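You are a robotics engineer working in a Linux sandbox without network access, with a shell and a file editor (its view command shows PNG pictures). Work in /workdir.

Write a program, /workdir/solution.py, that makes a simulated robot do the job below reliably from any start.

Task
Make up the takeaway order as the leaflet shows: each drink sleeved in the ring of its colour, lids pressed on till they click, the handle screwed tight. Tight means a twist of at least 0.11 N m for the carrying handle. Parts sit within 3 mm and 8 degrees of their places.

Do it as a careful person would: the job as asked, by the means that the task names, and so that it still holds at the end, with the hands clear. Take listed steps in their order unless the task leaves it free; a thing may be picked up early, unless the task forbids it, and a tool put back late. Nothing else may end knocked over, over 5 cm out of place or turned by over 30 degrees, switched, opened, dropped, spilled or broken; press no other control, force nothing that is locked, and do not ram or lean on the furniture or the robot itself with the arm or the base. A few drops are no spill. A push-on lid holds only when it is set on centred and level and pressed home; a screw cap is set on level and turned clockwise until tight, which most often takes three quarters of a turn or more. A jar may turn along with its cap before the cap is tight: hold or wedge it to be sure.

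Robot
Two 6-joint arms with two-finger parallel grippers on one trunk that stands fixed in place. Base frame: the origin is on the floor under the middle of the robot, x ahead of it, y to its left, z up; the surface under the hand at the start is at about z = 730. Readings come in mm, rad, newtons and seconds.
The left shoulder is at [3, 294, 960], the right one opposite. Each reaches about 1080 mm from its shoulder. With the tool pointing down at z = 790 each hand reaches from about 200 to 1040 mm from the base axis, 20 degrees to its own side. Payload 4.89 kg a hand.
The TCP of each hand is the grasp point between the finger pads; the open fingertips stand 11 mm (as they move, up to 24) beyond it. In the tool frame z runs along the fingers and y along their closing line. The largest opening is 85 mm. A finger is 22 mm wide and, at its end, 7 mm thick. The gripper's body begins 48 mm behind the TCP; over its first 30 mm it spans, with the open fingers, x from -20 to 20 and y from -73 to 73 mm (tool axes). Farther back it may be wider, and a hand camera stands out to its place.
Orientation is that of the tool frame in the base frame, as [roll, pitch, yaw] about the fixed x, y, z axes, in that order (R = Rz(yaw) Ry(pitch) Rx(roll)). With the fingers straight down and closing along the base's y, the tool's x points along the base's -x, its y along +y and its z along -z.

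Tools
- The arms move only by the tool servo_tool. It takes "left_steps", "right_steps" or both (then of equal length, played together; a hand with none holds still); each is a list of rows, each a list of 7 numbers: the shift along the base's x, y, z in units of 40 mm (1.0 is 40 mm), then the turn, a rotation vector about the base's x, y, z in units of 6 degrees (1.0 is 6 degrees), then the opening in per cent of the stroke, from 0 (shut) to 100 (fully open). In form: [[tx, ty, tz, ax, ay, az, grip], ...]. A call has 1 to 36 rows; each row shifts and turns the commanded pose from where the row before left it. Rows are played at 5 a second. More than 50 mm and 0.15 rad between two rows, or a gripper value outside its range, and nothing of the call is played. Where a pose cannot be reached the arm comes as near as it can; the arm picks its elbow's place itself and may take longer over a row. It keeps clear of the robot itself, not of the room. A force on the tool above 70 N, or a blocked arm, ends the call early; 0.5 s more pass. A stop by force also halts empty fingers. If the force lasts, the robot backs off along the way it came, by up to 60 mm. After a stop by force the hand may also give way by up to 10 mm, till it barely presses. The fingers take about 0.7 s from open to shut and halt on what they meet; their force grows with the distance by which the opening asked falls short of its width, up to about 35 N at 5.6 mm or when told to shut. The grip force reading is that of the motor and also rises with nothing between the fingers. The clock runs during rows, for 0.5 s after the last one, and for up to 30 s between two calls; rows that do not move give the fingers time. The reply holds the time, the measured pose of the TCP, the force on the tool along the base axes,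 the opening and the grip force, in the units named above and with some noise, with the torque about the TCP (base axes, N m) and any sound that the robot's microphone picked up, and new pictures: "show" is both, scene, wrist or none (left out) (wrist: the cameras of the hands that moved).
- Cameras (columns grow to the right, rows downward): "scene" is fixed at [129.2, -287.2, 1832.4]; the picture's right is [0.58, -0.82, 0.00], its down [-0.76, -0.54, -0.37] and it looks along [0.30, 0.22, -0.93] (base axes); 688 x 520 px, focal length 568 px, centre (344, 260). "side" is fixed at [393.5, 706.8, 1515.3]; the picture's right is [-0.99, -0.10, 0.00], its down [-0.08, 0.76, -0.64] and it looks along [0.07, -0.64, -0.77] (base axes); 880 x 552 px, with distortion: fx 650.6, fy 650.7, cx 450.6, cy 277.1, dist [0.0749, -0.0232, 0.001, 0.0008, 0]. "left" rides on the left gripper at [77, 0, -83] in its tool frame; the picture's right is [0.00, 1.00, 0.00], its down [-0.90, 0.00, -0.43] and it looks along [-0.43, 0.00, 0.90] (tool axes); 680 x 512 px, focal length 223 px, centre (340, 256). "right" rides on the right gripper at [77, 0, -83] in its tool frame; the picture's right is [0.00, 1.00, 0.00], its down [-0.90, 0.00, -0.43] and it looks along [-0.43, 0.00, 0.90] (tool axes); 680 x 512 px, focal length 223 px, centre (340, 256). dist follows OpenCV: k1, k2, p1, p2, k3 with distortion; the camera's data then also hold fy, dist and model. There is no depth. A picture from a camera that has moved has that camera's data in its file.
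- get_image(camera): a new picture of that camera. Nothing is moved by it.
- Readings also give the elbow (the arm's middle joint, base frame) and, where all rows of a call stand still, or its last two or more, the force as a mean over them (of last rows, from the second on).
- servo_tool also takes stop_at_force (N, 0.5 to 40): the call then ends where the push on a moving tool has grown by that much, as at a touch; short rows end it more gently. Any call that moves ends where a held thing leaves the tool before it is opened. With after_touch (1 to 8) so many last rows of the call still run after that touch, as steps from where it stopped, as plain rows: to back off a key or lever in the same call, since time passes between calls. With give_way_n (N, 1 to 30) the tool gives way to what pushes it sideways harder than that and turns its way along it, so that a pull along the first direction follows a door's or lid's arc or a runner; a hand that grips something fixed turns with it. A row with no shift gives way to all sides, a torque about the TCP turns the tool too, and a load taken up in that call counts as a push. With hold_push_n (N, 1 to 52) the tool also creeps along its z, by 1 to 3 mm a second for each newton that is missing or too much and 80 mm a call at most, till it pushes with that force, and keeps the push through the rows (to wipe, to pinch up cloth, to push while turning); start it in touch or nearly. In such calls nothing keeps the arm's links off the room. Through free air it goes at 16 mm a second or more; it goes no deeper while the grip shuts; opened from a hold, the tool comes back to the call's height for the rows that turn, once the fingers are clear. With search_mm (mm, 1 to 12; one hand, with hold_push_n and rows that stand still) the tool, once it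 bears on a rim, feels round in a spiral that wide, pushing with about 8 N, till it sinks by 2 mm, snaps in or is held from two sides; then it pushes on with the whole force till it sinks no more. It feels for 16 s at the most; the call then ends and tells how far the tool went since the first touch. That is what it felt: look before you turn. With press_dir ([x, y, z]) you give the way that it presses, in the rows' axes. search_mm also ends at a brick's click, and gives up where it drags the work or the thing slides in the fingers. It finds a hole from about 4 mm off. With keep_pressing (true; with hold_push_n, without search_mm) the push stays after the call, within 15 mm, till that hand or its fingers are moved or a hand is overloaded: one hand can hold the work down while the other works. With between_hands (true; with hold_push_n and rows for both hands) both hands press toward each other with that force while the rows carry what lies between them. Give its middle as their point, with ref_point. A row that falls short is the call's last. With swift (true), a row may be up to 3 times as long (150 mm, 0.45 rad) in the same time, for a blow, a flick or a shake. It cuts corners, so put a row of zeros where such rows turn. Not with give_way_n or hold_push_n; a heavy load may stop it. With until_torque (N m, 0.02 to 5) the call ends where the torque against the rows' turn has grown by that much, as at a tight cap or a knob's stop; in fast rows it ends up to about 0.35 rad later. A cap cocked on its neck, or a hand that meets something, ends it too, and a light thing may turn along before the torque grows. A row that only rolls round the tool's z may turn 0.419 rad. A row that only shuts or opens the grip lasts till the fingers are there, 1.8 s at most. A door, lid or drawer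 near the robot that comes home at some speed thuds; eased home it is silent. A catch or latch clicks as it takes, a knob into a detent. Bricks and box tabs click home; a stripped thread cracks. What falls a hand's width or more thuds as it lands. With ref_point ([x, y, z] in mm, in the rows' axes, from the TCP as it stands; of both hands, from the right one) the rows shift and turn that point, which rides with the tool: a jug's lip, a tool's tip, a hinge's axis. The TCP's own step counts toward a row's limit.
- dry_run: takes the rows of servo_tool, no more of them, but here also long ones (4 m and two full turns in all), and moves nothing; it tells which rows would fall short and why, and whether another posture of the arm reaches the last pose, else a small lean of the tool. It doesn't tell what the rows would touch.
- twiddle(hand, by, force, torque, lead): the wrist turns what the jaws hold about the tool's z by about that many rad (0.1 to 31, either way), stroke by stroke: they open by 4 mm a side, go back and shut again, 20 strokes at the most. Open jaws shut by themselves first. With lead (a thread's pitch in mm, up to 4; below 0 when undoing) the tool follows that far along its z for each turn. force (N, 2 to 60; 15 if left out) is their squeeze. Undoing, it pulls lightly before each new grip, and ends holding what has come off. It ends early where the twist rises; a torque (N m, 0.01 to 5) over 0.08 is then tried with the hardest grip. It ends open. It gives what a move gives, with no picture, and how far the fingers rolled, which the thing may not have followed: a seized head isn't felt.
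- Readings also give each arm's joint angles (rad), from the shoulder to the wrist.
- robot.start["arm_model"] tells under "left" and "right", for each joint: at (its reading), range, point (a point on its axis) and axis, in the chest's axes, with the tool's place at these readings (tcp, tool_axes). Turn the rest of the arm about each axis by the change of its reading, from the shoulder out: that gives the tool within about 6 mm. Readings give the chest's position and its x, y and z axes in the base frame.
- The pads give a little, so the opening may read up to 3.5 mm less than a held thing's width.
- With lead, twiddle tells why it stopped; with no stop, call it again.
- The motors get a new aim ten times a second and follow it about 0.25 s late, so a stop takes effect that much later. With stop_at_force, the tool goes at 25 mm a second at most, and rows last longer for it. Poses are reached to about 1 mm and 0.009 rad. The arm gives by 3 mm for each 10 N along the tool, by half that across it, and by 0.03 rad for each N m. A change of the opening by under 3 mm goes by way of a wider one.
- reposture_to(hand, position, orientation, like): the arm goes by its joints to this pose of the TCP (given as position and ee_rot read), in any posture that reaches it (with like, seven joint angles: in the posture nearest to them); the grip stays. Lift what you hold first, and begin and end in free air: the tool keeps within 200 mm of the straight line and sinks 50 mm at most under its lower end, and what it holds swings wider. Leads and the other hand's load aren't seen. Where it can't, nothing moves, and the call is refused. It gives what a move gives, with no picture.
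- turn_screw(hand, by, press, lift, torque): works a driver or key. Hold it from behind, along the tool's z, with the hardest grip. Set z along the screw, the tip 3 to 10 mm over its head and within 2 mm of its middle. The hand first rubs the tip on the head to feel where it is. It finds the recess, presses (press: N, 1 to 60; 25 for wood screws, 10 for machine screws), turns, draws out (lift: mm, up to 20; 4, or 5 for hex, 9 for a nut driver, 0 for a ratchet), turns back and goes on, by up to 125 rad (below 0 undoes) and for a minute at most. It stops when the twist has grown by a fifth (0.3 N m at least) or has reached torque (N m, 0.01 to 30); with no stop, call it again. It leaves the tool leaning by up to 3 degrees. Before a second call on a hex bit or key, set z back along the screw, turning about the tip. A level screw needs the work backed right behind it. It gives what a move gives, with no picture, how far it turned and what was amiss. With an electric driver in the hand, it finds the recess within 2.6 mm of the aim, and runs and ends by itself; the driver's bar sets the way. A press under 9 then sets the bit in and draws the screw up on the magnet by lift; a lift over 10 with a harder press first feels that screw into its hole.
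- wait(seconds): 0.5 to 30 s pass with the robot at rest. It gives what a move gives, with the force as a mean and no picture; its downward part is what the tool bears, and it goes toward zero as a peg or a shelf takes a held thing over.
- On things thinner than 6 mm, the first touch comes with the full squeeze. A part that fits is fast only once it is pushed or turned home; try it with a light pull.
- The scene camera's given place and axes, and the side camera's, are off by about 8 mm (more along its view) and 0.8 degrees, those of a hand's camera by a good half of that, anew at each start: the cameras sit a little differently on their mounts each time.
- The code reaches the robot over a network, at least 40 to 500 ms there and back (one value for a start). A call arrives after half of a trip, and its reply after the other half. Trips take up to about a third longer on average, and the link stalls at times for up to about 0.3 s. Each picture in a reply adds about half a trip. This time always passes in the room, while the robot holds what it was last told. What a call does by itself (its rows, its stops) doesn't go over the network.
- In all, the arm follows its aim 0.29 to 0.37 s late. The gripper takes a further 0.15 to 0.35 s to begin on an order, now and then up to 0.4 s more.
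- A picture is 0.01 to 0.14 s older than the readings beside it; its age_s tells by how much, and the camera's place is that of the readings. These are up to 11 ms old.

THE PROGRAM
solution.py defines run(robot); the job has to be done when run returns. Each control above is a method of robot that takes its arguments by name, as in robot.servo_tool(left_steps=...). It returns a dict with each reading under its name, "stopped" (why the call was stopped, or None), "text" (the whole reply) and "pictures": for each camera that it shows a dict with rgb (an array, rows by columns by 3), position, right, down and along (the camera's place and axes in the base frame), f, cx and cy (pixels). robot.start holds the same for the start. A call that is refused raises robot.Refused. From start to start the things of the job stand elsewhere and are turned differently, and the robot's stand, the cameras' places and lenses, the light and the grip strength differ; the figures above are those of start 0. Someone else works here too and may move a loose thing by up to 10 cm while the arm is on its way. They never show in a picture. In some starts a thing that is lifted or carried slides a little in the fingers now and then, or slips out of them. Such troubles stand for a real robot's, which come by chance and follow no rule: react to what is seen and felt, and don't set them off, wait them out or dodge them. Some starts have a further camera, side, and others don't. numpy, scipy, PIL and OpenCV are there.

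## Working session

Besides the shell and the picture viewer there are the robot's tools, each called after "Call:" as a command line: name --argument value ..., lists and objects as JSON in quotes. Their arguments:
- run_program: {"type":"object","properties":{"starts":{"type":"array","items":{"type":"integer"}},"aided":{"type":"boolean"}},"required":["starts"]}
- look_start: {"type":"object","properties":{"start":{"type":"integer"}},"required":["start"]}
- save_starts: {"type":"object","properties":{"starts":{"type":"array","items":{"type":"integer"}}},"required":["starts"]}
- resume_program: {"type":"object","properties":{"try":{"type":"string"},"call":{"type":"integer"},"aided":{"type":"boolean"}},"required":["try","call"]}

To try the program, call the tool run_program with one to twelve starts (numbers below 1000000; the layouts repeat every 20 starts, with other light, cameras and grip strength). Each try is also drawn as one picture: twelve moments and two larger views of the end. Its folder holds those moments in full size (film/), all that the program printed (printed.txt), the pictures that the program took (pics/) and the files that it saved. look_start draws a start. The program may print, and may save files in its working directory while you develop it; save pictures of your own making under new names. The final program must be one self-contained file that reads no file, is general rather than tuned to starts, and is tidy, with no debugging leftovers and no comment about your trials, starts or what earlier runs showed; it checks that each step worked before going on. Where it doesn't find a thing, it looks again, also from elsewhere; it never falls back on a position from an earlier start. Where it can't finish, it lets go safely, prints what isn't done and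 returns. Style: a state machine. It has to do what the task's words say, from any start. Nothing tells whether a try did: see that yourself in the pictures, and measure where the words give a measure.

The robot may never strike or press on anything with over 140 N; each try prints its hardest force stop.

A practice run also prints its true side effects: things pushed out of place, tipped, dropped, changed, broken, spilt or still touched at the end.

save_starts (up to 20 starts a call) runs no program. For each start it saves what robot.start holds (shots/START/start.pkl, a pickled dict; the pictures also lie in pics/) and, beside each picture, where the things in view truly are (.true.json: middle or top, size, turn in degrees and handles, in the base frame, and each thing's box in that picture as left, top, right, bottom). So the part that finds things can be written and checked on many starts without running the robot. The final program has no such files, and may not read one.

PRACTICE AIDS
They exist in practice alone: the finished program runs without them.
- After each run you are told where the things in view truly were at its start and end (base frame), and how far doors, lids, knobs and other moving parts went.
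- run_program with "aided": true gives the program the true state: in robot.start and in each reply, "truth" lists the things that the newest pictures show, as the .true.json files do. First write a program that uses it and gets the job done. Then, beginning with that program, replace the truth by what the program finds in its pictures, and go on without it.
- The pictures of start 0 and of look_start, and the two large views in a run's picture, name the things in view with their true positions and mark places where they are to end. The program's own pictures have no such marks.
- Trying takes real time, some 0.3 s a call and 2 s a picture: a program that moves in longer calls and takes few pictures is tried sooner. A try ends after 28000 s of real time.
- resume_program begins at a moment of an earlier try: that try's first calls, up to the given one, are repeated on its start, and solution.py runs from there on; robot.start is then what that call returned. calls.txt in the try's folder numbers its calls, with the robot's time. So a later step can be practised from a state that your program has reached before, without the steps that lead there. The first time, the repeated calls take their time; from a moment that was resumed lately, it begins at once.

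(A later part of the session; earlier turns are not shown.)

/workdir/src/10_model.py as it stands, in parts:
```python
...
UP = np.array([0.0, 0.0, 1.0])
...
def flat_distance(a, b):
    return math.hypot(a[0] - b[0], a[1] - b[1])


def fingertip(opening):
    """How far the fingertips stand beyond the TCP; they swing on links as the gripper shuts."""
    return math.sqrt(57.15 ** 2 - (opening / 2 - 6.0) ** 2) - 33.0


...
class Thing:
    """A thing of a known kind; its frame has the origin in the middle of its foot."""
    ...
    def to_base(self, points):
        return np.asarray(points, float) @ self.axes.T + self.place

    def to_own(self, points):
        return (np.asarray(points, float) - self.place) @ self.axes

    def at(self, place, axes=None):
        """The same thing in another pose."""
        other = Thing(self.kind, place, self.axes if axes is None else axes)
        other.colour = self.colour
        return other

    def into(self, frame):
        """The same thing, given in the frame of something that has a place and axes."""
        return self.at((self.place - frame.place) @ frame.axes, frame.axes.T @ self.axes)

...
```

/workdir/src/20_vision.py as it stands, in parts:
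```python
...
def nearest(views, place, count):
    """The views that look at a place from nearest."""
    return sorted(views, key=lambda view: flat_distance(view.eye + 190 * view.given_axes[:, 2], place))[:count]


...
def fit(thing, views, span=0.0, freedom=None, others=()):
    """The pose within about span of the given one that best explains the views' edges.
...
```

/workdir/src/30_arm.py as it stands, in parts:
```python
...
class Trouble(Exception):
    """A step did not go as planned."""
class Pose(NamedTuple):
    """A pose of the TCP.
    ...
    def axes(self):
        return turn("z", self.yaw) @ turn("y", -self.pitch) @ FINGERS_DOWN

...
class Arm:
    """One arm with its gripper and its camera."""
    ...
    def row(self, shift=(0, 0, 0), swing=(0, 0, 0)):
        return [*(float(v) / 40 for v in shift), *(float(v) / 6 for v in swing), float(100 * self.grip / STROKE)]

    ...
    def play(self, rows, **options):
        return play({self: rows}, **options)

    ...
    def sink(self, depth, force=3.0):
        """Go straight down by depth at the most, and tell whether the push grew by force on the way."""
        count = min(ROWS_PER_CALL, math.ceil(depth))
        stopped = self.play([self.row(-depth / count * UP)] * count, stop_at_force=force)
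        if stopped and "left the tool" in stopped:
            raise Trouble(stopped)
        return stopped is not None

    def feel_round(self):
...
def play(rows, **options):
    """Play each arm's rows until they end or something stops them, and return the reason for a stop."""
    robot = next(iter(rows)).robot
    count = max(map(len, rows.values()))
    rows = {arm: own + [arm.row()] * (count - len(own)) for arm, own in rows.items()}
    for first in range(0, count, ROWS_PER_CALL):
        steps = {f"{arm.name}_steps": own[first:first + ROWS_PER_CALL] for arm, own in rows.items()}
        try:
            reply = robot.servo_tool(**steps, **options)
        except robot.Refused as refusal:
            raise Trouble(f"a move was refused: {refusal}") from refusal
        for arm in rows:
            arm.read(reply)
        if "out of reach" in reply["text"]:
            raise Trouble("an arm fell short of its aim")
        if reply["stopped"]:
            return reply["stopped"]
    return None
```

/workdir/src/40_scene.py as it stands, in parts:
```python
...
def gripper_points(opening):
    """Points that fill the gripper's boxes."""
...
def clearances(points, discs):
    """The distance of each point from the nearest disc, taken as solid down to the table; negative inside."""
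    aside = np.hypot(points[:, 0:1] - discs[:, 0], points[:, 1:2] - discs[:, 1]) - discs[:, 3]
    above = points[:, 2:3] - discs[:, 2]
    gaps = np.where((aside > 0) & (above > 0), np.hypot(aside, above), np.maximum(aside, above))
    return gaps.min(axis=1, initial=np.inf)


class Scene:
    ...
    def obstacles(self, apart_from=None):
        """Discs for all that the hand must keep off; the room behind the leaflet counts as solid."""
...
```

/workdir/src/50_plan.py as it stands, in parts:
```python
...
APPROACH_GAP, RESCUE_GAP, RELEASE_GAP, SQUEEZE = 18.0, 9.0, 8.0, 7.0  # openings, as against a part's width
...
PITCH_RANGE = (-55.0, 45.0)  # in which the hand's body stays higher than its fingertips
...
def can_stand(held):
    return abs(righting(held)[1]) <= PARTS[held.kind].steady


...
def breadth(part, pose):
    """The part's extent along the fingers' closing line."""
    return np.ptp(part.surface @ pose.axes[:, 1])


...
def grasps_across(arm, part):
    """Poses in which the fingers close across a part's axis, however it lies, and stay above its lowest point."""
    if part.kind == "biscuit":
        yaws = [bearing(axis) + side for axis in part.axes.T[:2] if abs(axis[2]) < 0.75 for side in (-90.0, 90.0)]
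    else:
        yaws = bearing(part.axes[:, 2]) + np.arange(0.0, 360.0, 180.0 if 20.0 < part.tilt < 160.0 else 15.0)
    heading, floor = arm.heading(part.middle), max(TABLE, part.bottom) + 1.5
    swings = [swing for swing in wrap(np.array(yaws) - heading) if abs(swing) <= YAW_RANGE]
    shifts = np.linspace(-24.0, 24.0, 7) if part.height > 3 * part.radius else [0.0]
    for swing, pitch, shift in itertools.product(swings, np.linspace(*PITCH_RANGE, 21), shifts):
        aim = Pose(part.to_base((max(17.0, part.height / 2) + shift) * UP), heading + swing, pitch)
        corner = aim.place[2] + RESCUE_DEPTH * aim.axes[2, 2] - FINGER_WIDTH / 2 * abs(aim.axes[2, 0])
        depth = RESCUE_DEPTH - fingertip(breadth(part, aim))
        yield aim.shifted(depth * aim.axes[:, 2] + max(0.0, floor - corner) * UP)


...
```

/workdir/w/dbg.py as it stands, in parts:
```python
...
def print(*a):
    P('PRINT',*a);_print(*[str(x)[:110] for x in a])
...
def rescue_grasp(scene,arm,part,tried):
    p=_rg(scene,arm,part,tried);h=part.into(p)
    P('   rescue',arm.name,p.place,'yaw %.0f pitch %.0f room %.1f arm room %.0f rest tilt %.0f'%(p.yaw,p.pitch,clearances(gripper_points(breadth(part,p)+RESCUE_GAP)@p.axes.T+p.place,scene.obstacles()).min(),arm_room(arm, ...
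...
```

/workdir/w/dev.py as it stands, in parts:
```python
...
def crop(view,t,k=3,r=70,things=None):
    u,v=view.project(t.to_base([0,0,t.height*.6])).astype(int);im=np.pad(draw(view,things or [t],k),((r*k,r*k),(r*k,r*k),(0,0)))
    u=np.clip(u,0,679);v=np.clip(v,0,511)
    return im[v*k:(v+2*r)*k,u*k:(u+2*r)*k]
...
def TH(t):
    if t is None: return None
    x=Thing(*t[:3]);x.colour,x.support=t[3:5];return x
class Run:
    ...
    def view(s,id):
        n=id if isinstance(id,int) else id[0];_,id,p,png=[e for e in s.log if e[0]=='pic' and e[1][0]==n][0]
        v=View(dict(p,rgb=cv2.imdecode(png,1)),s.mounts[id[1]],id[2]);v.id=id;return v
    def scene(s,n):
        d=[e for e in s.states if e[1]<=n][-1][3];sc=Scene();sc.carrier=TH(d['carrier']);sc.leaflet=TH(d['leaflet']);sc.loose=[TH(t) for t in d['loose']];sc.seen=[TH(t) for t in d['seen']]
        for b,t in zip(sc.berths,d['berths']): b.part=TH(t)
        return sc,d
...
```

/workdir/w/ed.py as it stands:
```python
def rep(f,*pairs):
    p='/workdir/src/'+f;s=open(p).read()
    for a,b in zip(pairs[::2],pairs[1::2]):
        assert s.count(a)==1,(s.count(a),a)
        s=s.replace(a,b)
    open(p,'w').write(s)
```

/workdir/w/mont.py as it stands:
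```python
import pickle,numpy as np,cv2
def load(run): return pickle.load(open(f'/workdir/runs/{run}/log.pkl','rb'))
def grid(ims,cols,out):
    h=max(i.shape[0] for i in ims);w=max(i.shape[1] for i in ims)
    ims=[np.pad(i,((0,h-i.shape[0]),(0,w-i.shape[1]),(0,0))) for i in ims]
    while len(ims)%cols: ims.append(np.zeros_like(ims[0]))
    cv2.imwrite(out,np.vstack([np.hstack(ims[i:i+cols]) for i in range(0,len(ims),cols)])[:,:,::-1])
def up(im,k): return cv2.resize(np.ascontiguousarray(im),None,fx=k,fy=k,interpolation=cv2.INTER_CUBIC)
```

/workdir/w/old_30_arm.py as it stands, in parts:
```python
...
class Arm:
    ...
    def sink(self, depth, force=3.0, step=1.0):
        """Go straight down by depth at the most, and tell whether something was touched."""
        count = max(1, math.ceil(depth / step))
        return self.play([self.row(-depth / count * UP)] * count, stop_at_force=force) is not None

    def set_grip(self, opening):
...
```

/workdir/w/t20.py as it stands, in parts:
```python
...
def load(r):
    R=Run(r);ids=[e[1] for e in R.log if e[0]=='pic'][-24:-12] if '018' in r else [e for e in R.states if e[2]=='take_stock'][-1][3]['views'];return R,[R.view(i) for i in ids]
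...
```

View /workdir/end_030.png

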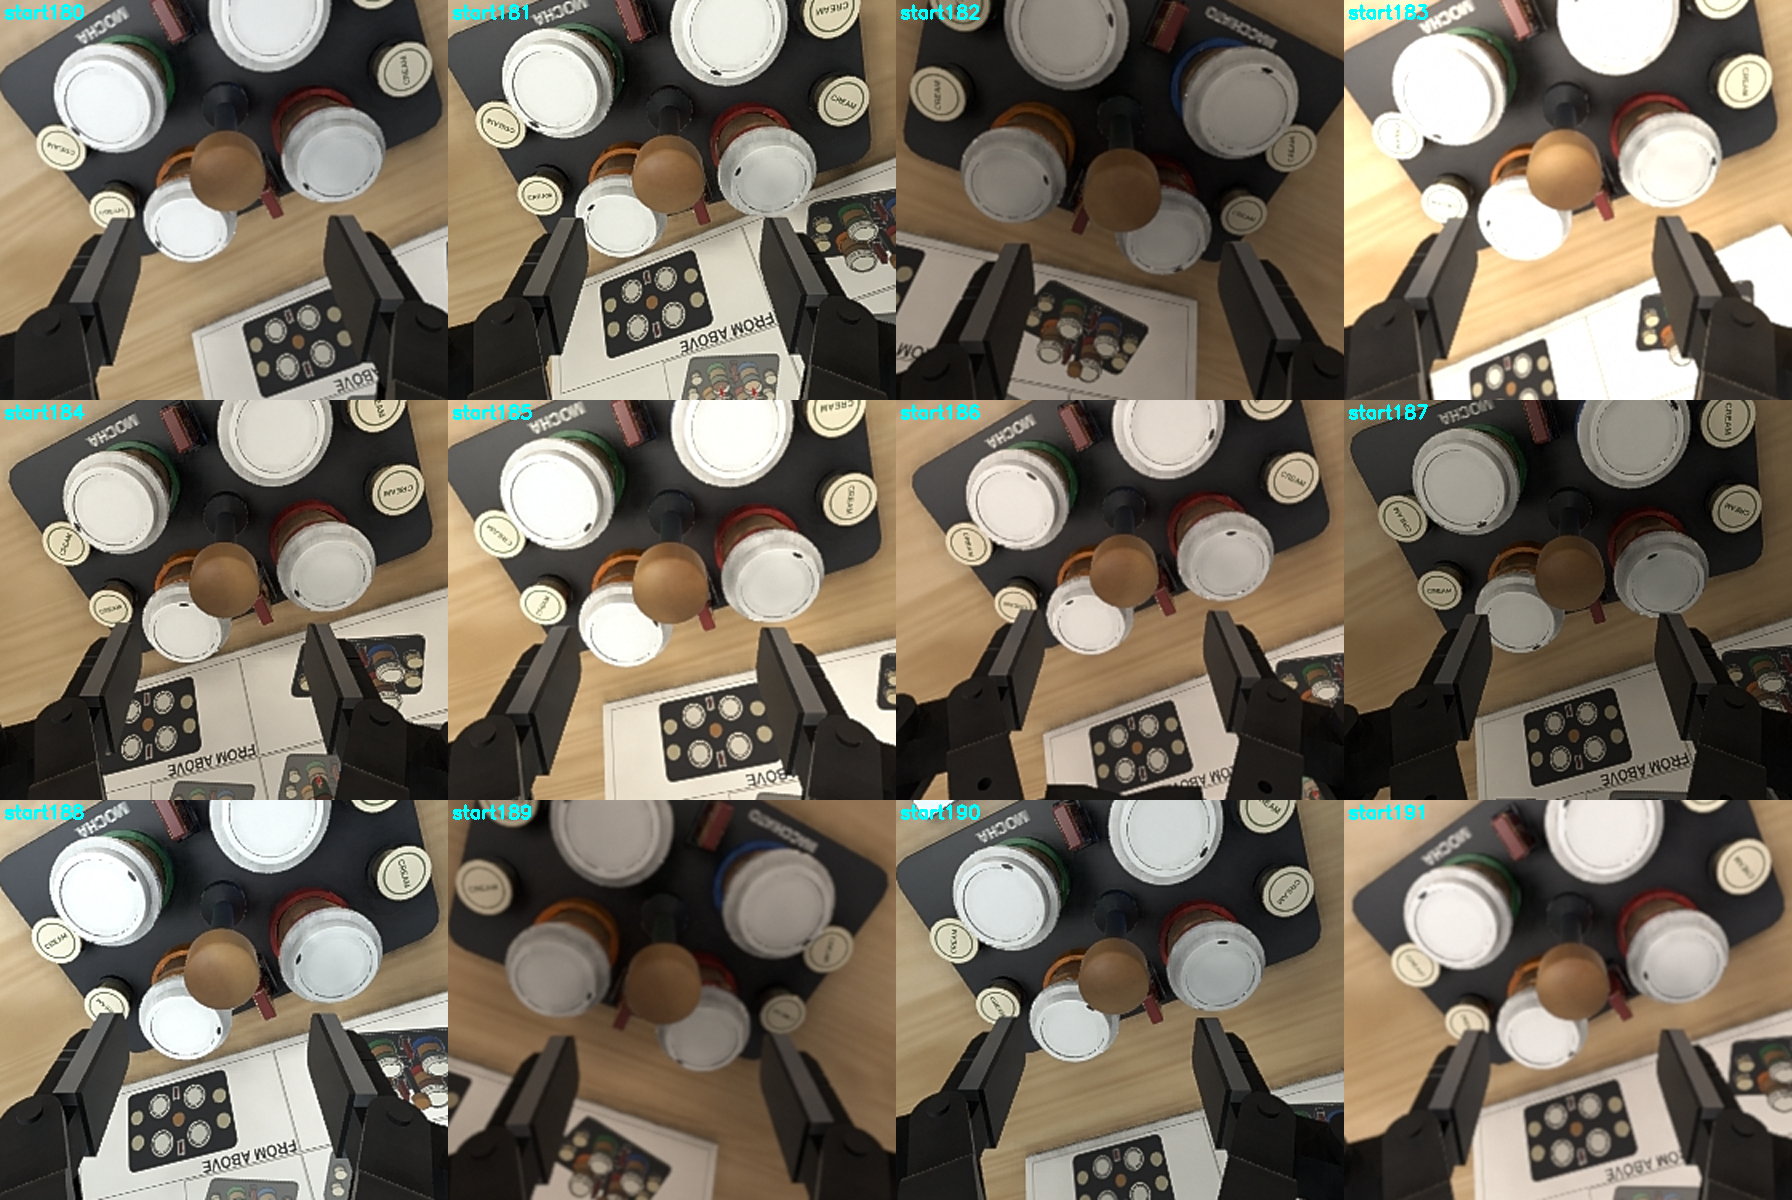

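View /workdir/runs/030_start190/film.png

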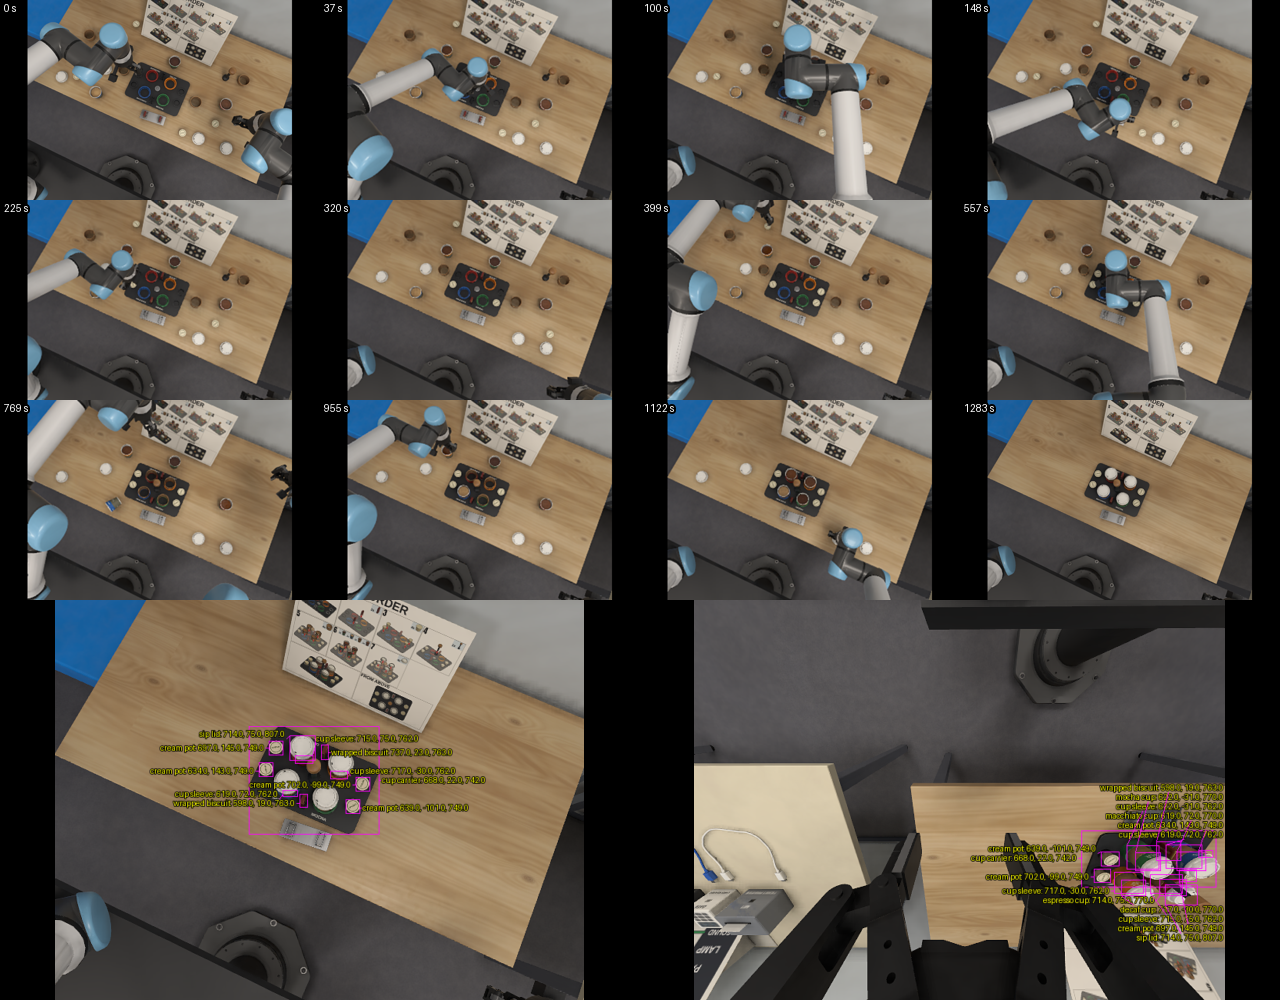

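```bash
cd /workdir; cat runs/030_start182/printed.txt | head; ls runs/030_start182/pics | wc -l; ls runs/030_start182/pics | head -5; grep -v servo_tool runs/030_start182/calls.txt | head -30; cat w/dev.py | head -60; cat w/mk.sh; cat w/dbg.py; cat w/mkres.py; cat w/e9.py
```

```text
In set_down: the cup met something before it stood
The order is made up.
250
000_left.json
000_left.png
000_right.json
000_right.png
000_scene.json
189 430.1 s wait
190 431.3 s wait
191 432.5 s wait
200 460.7 s wait
201 461.9 s wait
202 463.1 s wait
210 490.4 s wait
211 491.6 s wait
212 492.8 s wait
220 519.5 s wait
221 520.6 s wait
222 521.9 s wait
import glob,pickle,time,sys
for _f in sorted(glob.glob('/workdir/src/[0-9]*.py')): exec(compile(open(_f).read(),_f,'exec'))
import mont, geo
np.set_printoptions(suppress=True,linewidth=200,precision=2)
def draw(view,things,k=1,col=(0,255,0)):
    im=mont.up(view.rgb,k)
    for t in things:
        P=t.to_base(t.outline(view.eye)[0]);s=view.sees(P)
        for (u,v),ok in zip(view.project(P),s):
            cv2.circle(im,(int((u+.5)*k),int((v+.5)*k)),0 if k<3 else 1,col if ok else (255,0,255),-1)
    return im
def crop(view,t,k=3,r=70,things=None):
    u,v=view.project(t.to_base([0,0,t.height*.6])).astype(int);im=np.pad(draw(view,things or [t],k),((r*k,r*k),(r*k,r*k),(0,0)))
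    u=np.clip(u,0,679);v=np.clip(v,0,511)
    return im[v*k:(v+2*r)*k,u*k:(u+2*r)*k]
def survey(run):
    L=mont.load(run);M={'left':np.zeros(6),'right':np.zeros(6)}
    S=[View(r['pictures'][n],M[n],85) for t,n,r in L if t=='survey']
    K={h:[View(r['pictures'][n],M[n],85) for t,n,r in L if t=='cal' and n==h] for h in M}
    return M,S,K
import json,os
def TH(t):
    if t is None: return None
    x=Thing(*t[:3]);x.colour,x.support=t[3:5];return x
class Run:
    def __init__(s,name):
        s.dir=glob.glob(f'/workdir/runs/{name}')[-1];s.log=pickle.load(open(s.dir+'/log.pkl','rb'))
        s.states=[e for e in s.log if e[0]=='state'];s.mounts=s.states[-1][3]['mounts'];s.fits=[e for e in s.log if e[0]=='fit'];s.calls={e[1]:e for e in s.log if e[0]=='call'}
    def view(s,id):
        n=id if isinstance(id,int) else id[0];_,id,p,png=[e for e in s.log if e[0]=='pic' and e[1][0]==n][0]
        v=View(dict(p,rgb=cv2.imdecode(png,1)),s.mounts[id[1]],id[2]);v.id=id;return v
    def scene(s,n):
        d=[e for e in s.states if e[1]<=n][-1][3];sc=Scene();sc.carrier=TH(d['carrier']);sc.leaflet=TH(d['leaflet']);sc.loose=[TH(t) for t in d['loose']];sc.seen=[TH(t) for t in d['seen']]
        for b,t in zip(sc.berths,d['berths']): b.part=TH(t)
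        return sc,d
def label(im,t):
    im=im.copy();cv2.putText(im,t,(3,14),0,.45,(0,255,255),1);return im
cd /workdir; cat src/[0-9]*.py w/dbg.py "$@" > solution.py; python3 -c "import ast;ast.parse(open('solution.py').read())"


# ---- development overlay
import pickle, sys, time, traceback
np.set_printoptions(suppress=True,linewidth=200,precision=1)
D={'n':0,'job':None,'log':[],'t':0}
def P(*a):
    with open('out.txt','a') as f: _print('[%d %.0f]'%(D['n'],D['t']),*a,file=f)
_print=print
def print(*a):
    P('PRINT',*a);_print(*[str(x)[:110] for x in a])
def T(t): return None if t is None else (t.kind,t.place.copy(),t.axes.copy(),t.colour,t.support)
def S(t): return '%s%s %s yaw %.1f tilt %.1f sup %.2f'%(t.kind,'/'+t.colour if t.colour else '',t.place,t.yaw,t.tilt,t.support)
class Rob:
    def __init__(s,r): s.r=r;s.start=r.start;s.Refused=r.Refused
    def __getattr__(s,name):
        def f(**k):
            r=getattr(s.r,name)(**k);D['n']+=1;D['t']=r.get('clock',D['t'])
            if name=='dry_run' and 'short' in r['text']: P('   dry',r['text'][r['text'].find('('):][:70])
            if r.get('heard'): P('   heard',r['heard'])
            if r.get('stopped'):
                h='left' if 'left_steps' in k else 'right'
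                P('   stop',r['stopped'][11:85].replace('the force on the tool changed by as much as was asked','touch'),np.array(r[h+'_position']),r[h+'_contact_force'],r[h+'_moment'],r[h+'_grip_width'])
            D['log'].append(('call',D['n'],{a:b for a,b in k.items() if 'steps' not in a},{a:b for a,b in r.items() if a not in('pictures','text')}))
            return r
        return f
_vi=View.__init__
def vi(s,p,m,o): _vi(s,p,m,o);s.id=(D['n'],[a.name for a in D['job'].arms if a.mount is m][0],o);D['log'].append(('pic',s.id,{k:v for k,v in p.items() if k!='rgb'},cv2.imencode('.png',s.rgb,[cv2.IMWRITE_PNG_COMPRESSION,1])[1]))
View.__init__=vi
_fit=fit
def fit(thing,views,span=0.0,freedom=None,others=()):
    r=_fit(thing,views,span,freedom,others);who=sys._getframe(1).f_code.co_qualname.split('.<')[0].split('.')[-1]
    if who in('approach','check_hold','sight','track_carrier') or (who=='adjust_mount' and len(views)>2):
        D['log'].append(('fit',D['n'],who,[v.id for v in views],T(thing),T(r),[T(o) for o in others]))
        j=D['job'];d=r.place-thing.place
        if who=='check_hold': d=d@j.arm.axes
        if who=='sight': d=r.into(j.scene.carrier).place-j.scene.berths[int(np.argmin([flat_distance(j.scene.goal(b).place,thing.place) for b in j.scene.berths]))].spot
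        P('  ',who,S(r),'d',d,'w',j.arm.opening)
    return r
def wrapstate(name):
    g=getattr(Job,name)
    def f(s):
        sc=s.scene
        D['log'].append(('state',D['n'],name,dict(mounts={a.name:a.mount.copy() for a in s.arms},carrier=T(sc.carrier),leaflet=T(sc.leaflet),loose=[T(t) for t in sc.loose],seen=[T(t) for t in sc.seen],berths=[T(b.part) for b in sc.berths],held=T(s.held),arm=s.arm.name,grips=[a.grip for a in s.arms],views=[v.id for v in s.views],
            move=s.move and (T(s.move.part),sc.berths.index(s.move.berth),T(s.move.stopover)))))
        try: r=g(s)
        finally:
            if name=='take_stock':
                if sc.leaflet: P('   ',S(sc.leaflet))
                P('   ',' '.join('%s%s%.2f'%(t.kind[:3],t.place[:2].astype(int),t.support) for t in sc.loose))
        a=s.arm
        if name=='calibrate': P('mounts',*[np.round(a.mount,2).tolist() for a in s.arms])
        elif name=='choose' and r.__name__=='approach': P('=====',a.name,S(s.move.part),'->',s.move.berth.name,s.move.stopover and s.move.stopover.place)
        else: P(name,'done',a.place,'yaw %.0f pitch %.0f w'%a.pose[1:],a.opening,a.reply.get(a.name+'_grasp_force'),'foot %.1f'%(s.held.out_of(a).place[2]-TABLE) if s.held else '')
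        return r
    f.__name__=name;setattr(Job,name,f)
for _n in 'survey calibrate take_stock search retrieve stand_up choose approach take set_down carry align insert press screw release verify inspect recover'.split(): wrapstate(_n)
_tq=Arm.torque
def tq(s):
    r=_tq(s);P('   torque %.3f yaw %.1f z %.1f'%(r,s.pose.yaw,s.place[2]));return r
Arm.torque=tq
_bp=best_pose
def best_pose(scene,arm,held,target,gap,any_yaw=False):
    p=_bp(scene,arm,held,target,gap,any_yaw)
    if p: P('   plan yaw %.0f pitch %.0f room %.1f reach %.0f'%(p.yaw,p.pitch,clearances(gripper_points(PARTS[target.kind].width+gap)@p.axes.T+p.place,(lambda d:d[np.linalg.norm(d[:,:2]-target.place[:2],axis=1)>10])(scene.obstacles(target))).min(),arm.spare_reach(p)))
    return p
_fa=fallen_at
def fallen_at(kind,lead,ground,views,others):
    r=_fa(kind,lead,ground,views,others);D['log'].append(('fit',D['n'],'fallen',[v.id for v in views],lead,T(r),[T(o) for o in others]))
    P('   fallen',kind,len(views),'lead',lead,'mid',r.middle,'tilt %.0f bottom %.1f sup %.2f'%(r.tilt,r.bottom-TABLE,r.support));return r
_rg=rescue_grasp
def rescue_grasp(scene,arm,part,tried):
    p=_rg(scene,arm,part,tried);h=part.into(p)
    P('   rescue',arm.name,p.place,'yaw %.0f pitch %.0f room %.1f arm room %.0f rest tilt %.0f'%(p.yaw,p.pitch,clearances(gripper_points(breadth(part,p)+RESCUE_GAP)@p.axes.T+p.place,scene.obstacles()).min(),arm_room(arm,p,scene.obstacles()),h.out_of(holding(h,p.place,0.)).tilt));return p
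def run(robot):
    try:
        D['job']=Job(Rob(robot));D['job'].run()
    except Exception: P(traceback.format_exc());raise
    finally: pickle.dump(D['log'],open('log.pkl','wb'))
# usage: mkres.py out.py run:call ...   -> embeds job states for resume experiments
from dev import *
import base64,zlib
S={}
for a in sys.argv[2:]:
    r,n=a.split(':');R=Run(r);n=int(n);e=[e for e in R.states if e[1]<=n][-1]
    S[round(R.calls[n][3]['clock'])]=(e[2],e[3]);print(a,e[1],e[2])
open(sys.argv[1],'w').write('''

import base64,zlib
SAVED=pickle.loads(zlib.decompress(base64.b64decode(%r)))
def TH(t):
    if t is None: return None
    x=Thing(*t[:3]);x.colour,x.support=t[3:5];return x
MODEL=%r
def restore(robot):
    robot.start.setdefault('arm_model',MODEL)
    j=D['job']=Job(Rob(robot));name,d=SAVED[min(SAVED,key=lambda t:abs(t-robot.start['clock']))];sc=j.scene
    for a,g in zip(j.arms,d['grips']): a.mount[:]=d['mounts'][a.name];a.grip=g
    j.arm=[a for a in j.arms if a.name==d['arm']][0];j.calibrated=True
    sc.carrier=TH(d['carrier']);sc.leaflet=TH(d['leaflet']);sc.loose=[TH(t) for t in d['loose']];sc.seen=[TH(t) for t in d['seen']]
    for b,t in zip(sc.berths,d['berths']): b.part=TH(t)
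    j.held=TH(d['held'])
    if d['move']:
        p=TH(d['move'][0]);p=([q for q in sc.loose if flat_distance(q.place,p.place)<.01]+[p])[0]
        j.move=Move(j.arm,p,sc.berths[d['move'][1]],TH(d['move'][2]))
    return j,name
def run(robot):
    try: experiment(*restore(robot))
    except Exception: P(traceback.format_exc());raise
    finally: pickle.dump(D['log'],open('log.pkl','wb'))
'''%(base64.b64encode(zlib.compress(pickle.dumps(S))),pickle.load(open(glob.glob('/workdir/shots/0/start.pkl')[0],'rb'))['arm_model']))
def experiment(j,name):
    j.let_go_at=j.arm.place;j.surveys=1
    for b in j.scene.berths: b.fastened=b.part is not None
    state=getattr(j,name)
    while state:
        try: state=state()
        except Trouble as t: state=j.setback(f"In {state.__name__}: {t}")
def print(*a): P('PRINT',*a)
```

```bash
cd /workdir; python - <<'E'
import glob,json,os,numpy as np
np.set_printoptions(suppress=True,precision=0)
fs=sorted(glob.glob('runs/030_start182/pics/*.json'),key=lambda f:int(os.path.basename(f).split('_')[0]))
for f in fs[60:108]:
    j=json.load(open(f));n=os.path.basename(f)
    p=np.array(j['position']);A=np.array([j['right'],j['down'],j['along']]).T
    CA=np.array([[0.0, 1.0, 0.0], [-0.9033, 0.0, -0.429], [-0.429, 0.0, 0.9033]]).T
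    R=A@CA.T;tcp=p-R@[77,0,-84]
    print(n[:-5],tcp,'pitch %.0f'%np.degrees(-np.arcsin(R[2,0])),end=' | ')
E
```

```text
280_right [ 716. -244.  830.] pitch 0 | 288_right [791.  17. 926.] pitch 0 | 290_right [793.  16. 809.] pitch 0 | 298_right [791.  17. 827.] pitch 0 | 300_right [ 633. -263.  829.] pitch 0 | 309_right [696.  12. 926.] pitch 0 | 311_right [696.  13. 809.] pitch -0 | 321_right [696.  14. 827.] pitch 0 | 326_left [557. 230. 830.] pitch 0 | 333_left [691. 115. 929.] pitch 0 | 335_left [692. 117. 806.] pitch 0 | 344_left [692. 117. 828.] pitch 0 | 346_left [614. 569. 829.] pitch -0 | 351_left [788. 121. 928.] pitch 0 | 353_left [788. 122. 805.] pitch 0 | 363_left [788. 121. 828.] pitch 0 | 365_left [733. 310. 842.] pitch 0 | 372_left [793.  16. 956.] pitch 0 | 374_left [793.  17. 861.] pitch 0 | 382_left [795.  15. 852.] pitch -0 | 384_left [872. 379. 842.] pitch 0 | 390_left [692. 116. 956.] pitch 0 | 392_left [692. 118. 862.] pitch 0 | 402_left [691. 117. 849.] pitch 0 | 406_right [ 800. -149.  842.] pitch -0 | 412_right [695.  12. 957.] pitch 1 | 414_right [697.  12. 862.] pitch 0 | 424_right [697.  11. 850.] pitch 1 | 426_right [ 834. -239.  841.] pitch 0 | 434_right [ 561. -105.  956.] pitch 0 | 441_left [ 400.  450. 1031.] pitch -0 | 443_right [ 399. -148. 1034.] pitch 0 | 445_left [ 602.  452. 1029.] pitch -0 | 446_right [ 601. -152. 1029.] pitch 0 | 448_left [ 790.  445. 1032.] pitch -0 | 449_right [ 793. -148. 1029.] pitch -0 | 451_left [ 791.  150. 1029.] pitch 0 | 452_right [ 787. -449. 1031.] pitch 0 | 454_left [ 600.  149. 1032.] pitch -0 | 455_right [ 599. -451. 1028.] pitch -0 | 457_left [ 400.  151. 1028.] pitch -0 | 458_right [ 401. -452. 1028.] pitch -0 | 461_left [ 556. -107.  842.] pitch 0 | 467_left [787. 122. 958.] pitch 0 | 469_left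 [787. 121. 860.] pitch 0 | 474_left [788. 122. 850.] pitch -0 | 476_left [754. 403. 827.] pitch 0 | 486_left [786. 121. 916.] pitch -0 | 
```

```bash
cd /workdir; sed -n 432,441p runs/030_start182/calls.txt; cd w; cat t35.py; python - <<'E'
import glob,pickle,collections
C=collections.Counter()
for f in sorted(glob.glob('/workdir/runs/02[0-9]*/log.pkl')):
    try: L=pickle.load(open(f,'rb'))
    except Exception as e: continue
    st=None
    for e in L:
        if e[0]=='state': st=e[2]
        if e[0]=='call' and 'left the tool' in (e[3].get('stopped') or ''): C[(st,tuple(e[2]))]+=1
for k,v in C.items(): print(k,v)
E
```

```text
432 960.4 s servo_tool
433 962.7 s servo_tool
434 964.1 s servo_tool
435 968.8 s servo_tool
436 969.8 s servo_tool
437 971.5 s servo_tool
438 972.5 s servo_tool
439 973.9 s servo_tool
440 974.9 s servo_tool
441 976.0 s servo_tool
from dev import *
import re
for r in sorted(glob.glob('/workdir/runs/027_*')+glob.glob('/workdir/runs/01[0-9]_*')+glob.glob('/workdir/runs/0[3-9]?_*')+glob.glob('/workdir/runs/02[89]_*')):
    if not os.path.exists(r+'/out.txt'): continue
    if len(sys.argv)>1 and sys.argv[1] not in r: continue
    L=open(r+'/out.txt').read().split('\n');k=None;log=None
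    for i,l in enumerate(L):
        if '=====' in l: k=l.split()[3:5]
        if 'PRINT' in l and ('left the tool' in l or 'slipped out' in l):
            n=int(l[1:].split()[0])
            if log is None: log=pickle.load(open(r+'/log.pkl','rb'));C={e[1]:e for e in log if e[0]=='call'}
            c=C[n][3];nxt=[x for x in L[i+1:] if '=====' in x or 'fallen' in x][:1]
            print(r[-12:],n,k[1],l.split()[4],np.array(c[k[0]+'_position'])-[0,0,730],c.get('heard'),C.get(n+1,[0,0,0,{}])[3].get('heard'),'|',re.sub(' +',' ',nxt[0])[10:110] if nxt else '')
('stand_up', ()) 3
('retrieve', ()) 1
('align', ()) 3
('carry', ()) 7
('recover', ()) 1
('align', ('show',)) 2
('take', ()) 2
```

```bash
cd /workdir; python - <<'E'
import glob,cv2,numpy as np,os
rows=[]
for s in (181,183,184):
    fs=sorted(glob.glob(f'runs/030_start{s}/pics/*_left.png'),key=lambda f:int(os.path.basename(f).split('_')[0]))
    ims=[]
    for f in fs[7:10]:
        im=cv2.resize(cv2.imread(f),None,fx=.55,fy=.55,interpolation=cv2.INTER_AREA);cv2.putText(im,f'{s} '+os.path.basename(f),(4,16),0,.5,(0,255,255),1);ims.append(im)
    rows.append(np.hstack(ims))
cv2.imwrite('w/cal030.png',np.vstack(rows))
E
```

```text
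(no output)
```

View /workdir/w/cal030.png

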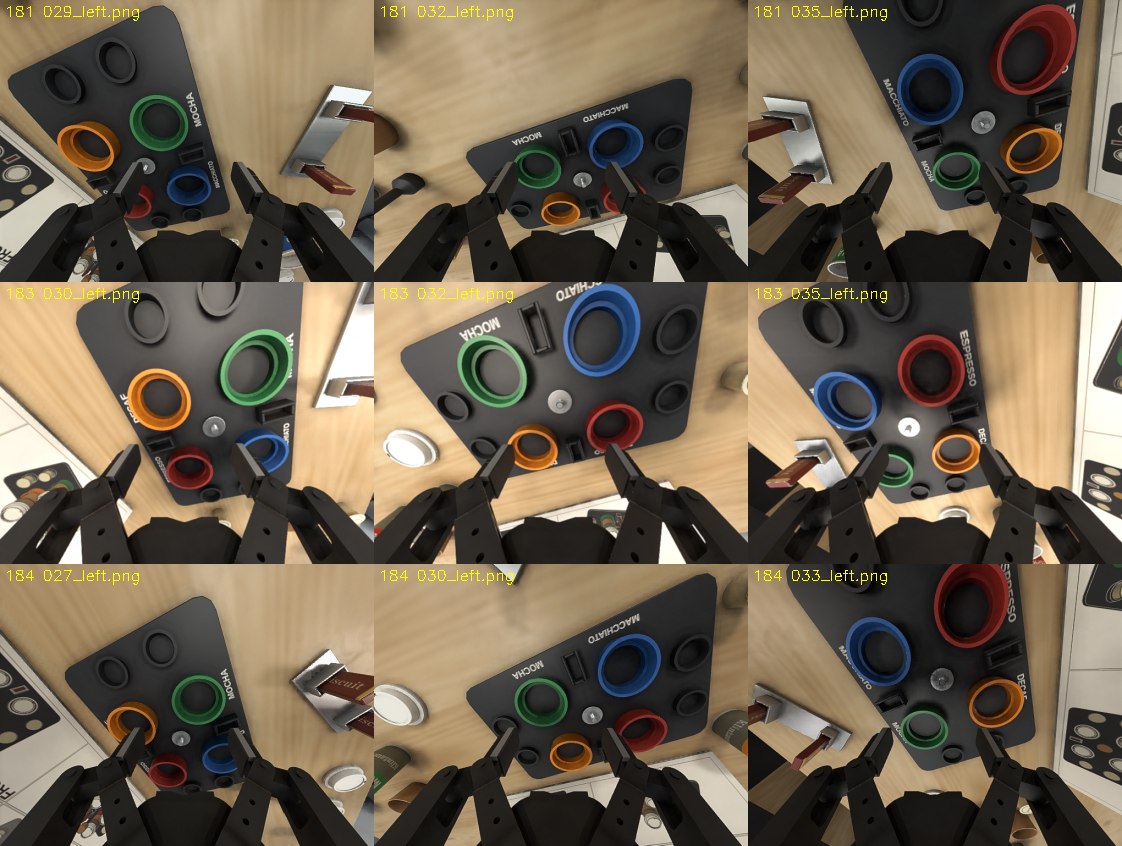

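```bash
cd /workdir; cp -r src w/src_030; cd w; cat ed.py; cat > p.py <<'E'
from ed import rep
rep('50_plan.py','''    shifts = np.linspace(-24.0, 24.0, 7) if part.height > 3 * part.radius else [0.0]
    for swing, pitch, shift in itertools.product(swings, np.linspace(*PITCH_RANGE, 21), shifts):
        aim = Pose(part.to_base((max(17.0, part.height / 2) + shift) * UP), heading + swing, pitch)
''','''    if part.height > 3 * part.radius:
        levels = part.height / 2 + np.linspace(-24.0, 24.0, 7)
    else:
        levels = np.unique(np.maximum(17.0, np.linspace(part.height / 2, part.height - 8.0, 3)))
    for swing, pitch, level in itertools.product(swings, np.linspace(*PITCH_RANGE, 21), levels):
        aim = Pose(part.to_base(level * UP), heading + swing, pitch)
''')
rep('30_arm.py','''        stopped = self.play([self.row(-depth / count * UP)] * count, stop_at_force=force)
        if stopped and "left the tool" in stopped:
            raise Trouble(stopped)
        return stopped is not None
''','''        return self.play([self.row(-depth / count * UP)] * count, stop_at_force=force) is not None
''','''        if reply["stopped"]:
            return reply["stopped"]
''','''        if reply["stopped"] and "left the tool" in reply["stopped"]:
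            raise Trouble("the part has slipped out")
        if reply["stopped"]:
            return reply["stopped"]
''')
E
python p.py; diff -r ../src src_030 | head -40; cat t24.py; grep -n -E 'rescue|retrieve|stop' ../runs/029_start177/out.txt | sed -n '/\[666/,/\[741/p' | cut -c1-200
```

```text
def rep(f,*pairs):
    p='/workdir/src/'+f;s=open(p).read()
    for a,b in zip(pairs[::2],pairs[1::2]):
        assert s.count(a)==1,(s.count(a),a)
        s=s.replace(a,b)
    open(p,'w').write(s)
diff -r ../src/30_arm.py src_030/30_arm.py
132c132,135
<         return self.play([self.row(-depth / count * UP)] * count, stop_at_force=force) is not None
---
>         stopped = self.play([self.row(-depth / count * UP)] * count, stop_at_force=force)
>         if stopped and "left the tool" in stopped:
>             raise Trouble(stopped)
>         return stopped is not None
183,184d185
<         if reply["stopped"] and "left the tool" in reply["stopped"]:
<             raise Trouble("the part has slipped out")
diff -r ../src/50_plan.py src_030/50_plan.py
159,164c159,161
<     if part.height > 3 * part.radius:
<         levels = part.height / 2 + np.linspace(-24.0, 24.0, 7)
<     else:
<         levels = np.unique(np.maximum(17.0, np.linspace(part.height / 2, part.height - 8.0, 3)))
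<     for swing, pitch, level in itertools.product(swings, np.linspace(*PITCH_RANGE, 21), levels):
<         aim = Pose(part.to_base(level * UP), heading + swing, pitch)
---
>     shifts = np.linspace(-24.0, 24.0, 7) if part.height > 3 * part.radius else [0.0]
>     for swing, pitch, shift in itertools.product(swings, np.linspace(*PITCH_RANGE, 21), shifts):
>         aim = Pose(part.to_base((max(17.0, part.height / 2) + shift) * UP), heading + swing, pitch)
from dev import *
ims=[]
for a in sys.argv[1:]:
    r,n=a.split(':');R=Run(r)
    es=[e for e in R.fits if e[2]=='fallen' and e[1]<=int(n)];k=max(i for i,e in enumerate(es) if len(e[3])==5)
    for e in es[k-1:k+1]:
        V=[R.view(i) for i in e[3]];sc,d=R.scene(e[1]);t0=time.time()
        t=fallen_at(e[5][0],e[4],TABLE+6*sc.on_carrier(e[4]),V,[TH(o) for o in e[6]])
        print(a,len(V),t.middle,'tilt %.0f sup %.2f was %.2f bottom %.1f %.0fs'%(t.tilt,t.support,e[5][4],t.bottom-TABLE,time.time()-t0))
    ims+=[label(crop(V[0],t,3,45),'%s %.2f'%(a[9:],t.support)),crop(V[1],t,3,45),crop(V[2],t,3,45),crop(V[2],t,3,45,[t.at(t.place+500)])]
mont.grid(ims,4,'a.png')
500:[666 1536]    rescue right [737.9 -75.8 772.5] yaw -132 pitch -55 room 1.3 arm room 7 rest tilt 0
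501:[673 1562]    stop row 1 (right hand): touch; [737.4 -75.4 772.4] [0.8, -1.4, 2.1] [-0.2, -0.25, -1.02] 63.5
502:[673 1562] PRINT In retrieve: stopped in row 1 (right hand): the force on the tool changed by as much as was asked; the commanded pose now lies on the row's line, as far along as the tool got
523:[703 1632]    rescue right [737.  -75.7 772.5] yaw -132 pitch -55 room 1.3 arm room 7 rest tilt 0
524:[711 1661]    stop row 3 (right hand): touch; [736.4 -74.9 772.4] [1.0, -1.3, -0.7] [0.2, 0.27, 0.29] 63.2
525:[711 1661] PRINT In retrieve: stopped in row 3 (right hand): the force on the tool changed by as much as was asked; the commanded pose now lies on the row's line, as far along as the tool got
546:[741 1734]    rescue right [737.5 -74.1 773.6] yaw 49 pitch 45 room -3.8 arm room 5 rest tilt 0
```

```bash
cd /workdir/w; cat > t40.py <<'E'
from dev import *
class FR:
    class Refused(Exception): pass
    start=pickle.load(open('/workdir/shots/0/start.pkl','rb'))
    def dry_run(s,**k): return {'text':''}
import re
for d in sorted(glob.glob('/workdir/runs/02[0-9]*')):
    if not os.path.exists(d+'/log.pkl'): continue
    lines=[l for l in open(d+'/out.txt') if ' rescue ' in l]
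    if not lines: continue
    R=Run(os.path.basename(d));last=None
    for e in R.states:
        if e[2]!='retrieve': continue
        sc,dd=R.scene(e[1]);part=TH(dd['move'][0])
        if part.kind not in('sleeve','cup'): continue
        if last is not None and np.linalg.norm(last-part.middle)<6: continue
        last=part.middle
        arm=Arm(FR(),dd['arm']);t0=time.time()
        p=rescue_grasp(sc,arm,part,[]);h=part.into(p)
        old=[l for l in lines if int(l[1:].split()[0])>=e[1]][:1]
        print(os.path.basename(d),e[1],part.kind,'tilt %.0f'%part.tilt,'level %.0f pitch %.0f room %.1f stand %s %.1fs'%(part.to_own(p.place+(fingertip(breadth(part,p))-9)*p.axes[:,2])[2],p.pitch,clearances(gripper_points(breadth(part,p)+RESCUE_GAP)@p.axes.T+p.place,sc.obstacles()).min(),can_stand(h),time.time()-t0),'| was',old and old[0][old[0].find('pitch'):].strip()[:22])
E
python t40.py
```

```text
022_start103 587 sleeve tilt 161 level 17 pitch -15 room 4.9 stand False 7.5s | was pitch -15 room 4.9 arm
022_start103 635 sleeve tilt 83 level 17 pitch -35 room 40.8 stand True 0.3s | was pitch 25 room 30.2 arm
022_start103 754 sleeve tilt 83 level 17 pitch 25 room 5.5 stand True 0.3s | was pitch 20 room 5.1 arm 
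026_start124 611 sleeve tilt 19 level 17 pitch 0 room 4.0 stand True 3.3s | was pitch 0 room 4.0 arm r
026_start133 846 cup tilt 85 level 33 pitch 15 room 15.3 stand True 0.5s | was pitch 15 room 15.3 arm
026_start133 937 cup tilt 83 level 33 pitch -25 room 16.4 stand True 0.2s | was pitch -25 room 16.4 ar
029_start174 804 cup tilt 56 level 33 pitch 0 room 3.9 stand True 0.5s | was pitch 0 room 3.9 arm r
029_start175 904 sleeve tilt 180 level 17 pitch 45 room 64.8 stand False 3.1s | was pitch 45 room 64.8 arm
029_start175 954 sleeve tilt 83 level 17 pitch 25 room 10.9 stand True 0.2s | was pitch 25 room 10.9 arm
029_start175 1078 sleeve tilt 33 level 21 pitch 10 room 5.1 stand True 0.4s | was pitch 5 room 3.0 arm r
029_start175 1169 cup tilt 83 level 33 pitch 15 room 47.0 stand True 0.4s | was pitch 15 room 47.0 arm
029_start175 1335 cup tilt 52 level 58 pitch 0 room 9.2 stand True 0.5s | was pitch -25 room -1.9 ar
029_start175 1477 cup tilt 51 level 33 pitch 0 room 6.7 stand True 0.5s | was pitch 10 room 4.9 arm 
029_start175 1511 cup tilt 94 level 58 pitch 25 room 6.0 stand True 0.4s | was pitch 35 room -1.6 arm
029_start176 488 sleeve tilt 83 level 17 pitch 25 room 20.0 stand True 0.3s | was pitch 25 room 20.0 arm
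029_start176 1022 cup tilt 48 level 33 pitch -10 room 3.1 stand True 0.5s | was pitch -10 room 3.1 arm
029_start177 665 sleeve tilt 42 level 26 pitch -50 room 5.4 stand True 0.3s | was pitch -55 room 1.3 arm
```

```bash
cd /workdir/w; python - <<'E'
from dev import *
R=Run('029_start176')
e=[e for e in R.fits if e[2]=='fallen' and e[1]<=1022 and len(e[3])==5][-1]
t=TH(e[5]);V=[R.view(i) for i in e[3]]
ims=[crop(v,t,3,55,[t.at(t.place+500)]) for v in V[:3]]
sc,d=R.scene(1079);cup=[c for c in sc.loose if c.kind=='cup'];print([(c.place,c.support) for c in cup])
V=[R.view(i) for i in d['views']]
c=min(cup,key=lambda c:flat_distance(c.place,(627,232)))
N=nearest(V,c.place,6)
ims+=[crop(v,c,6,27,[c.at(c.place+500)]) for v in N[:3]]
ims=[cv2.resize(i,(330,330)) for i in ims]
mont.grid(ims,3,'a.png')
for z in (0,4,8): s=fit(Thing('sleeve',c.place+z*UP),N,3.0,others=[]);print(z,s.place,s.support)
E
```

```text
[(array([636.96, 224.36, 730.  ]), 0.6060299587092901)]
0 [638.4  225.05 730.  ] 0.31946887889091247
4 [637.5  224.28 734.  ] 0.39351154397529536
8 [636.79 224.3  738.  ] 0.46019033057179615
```

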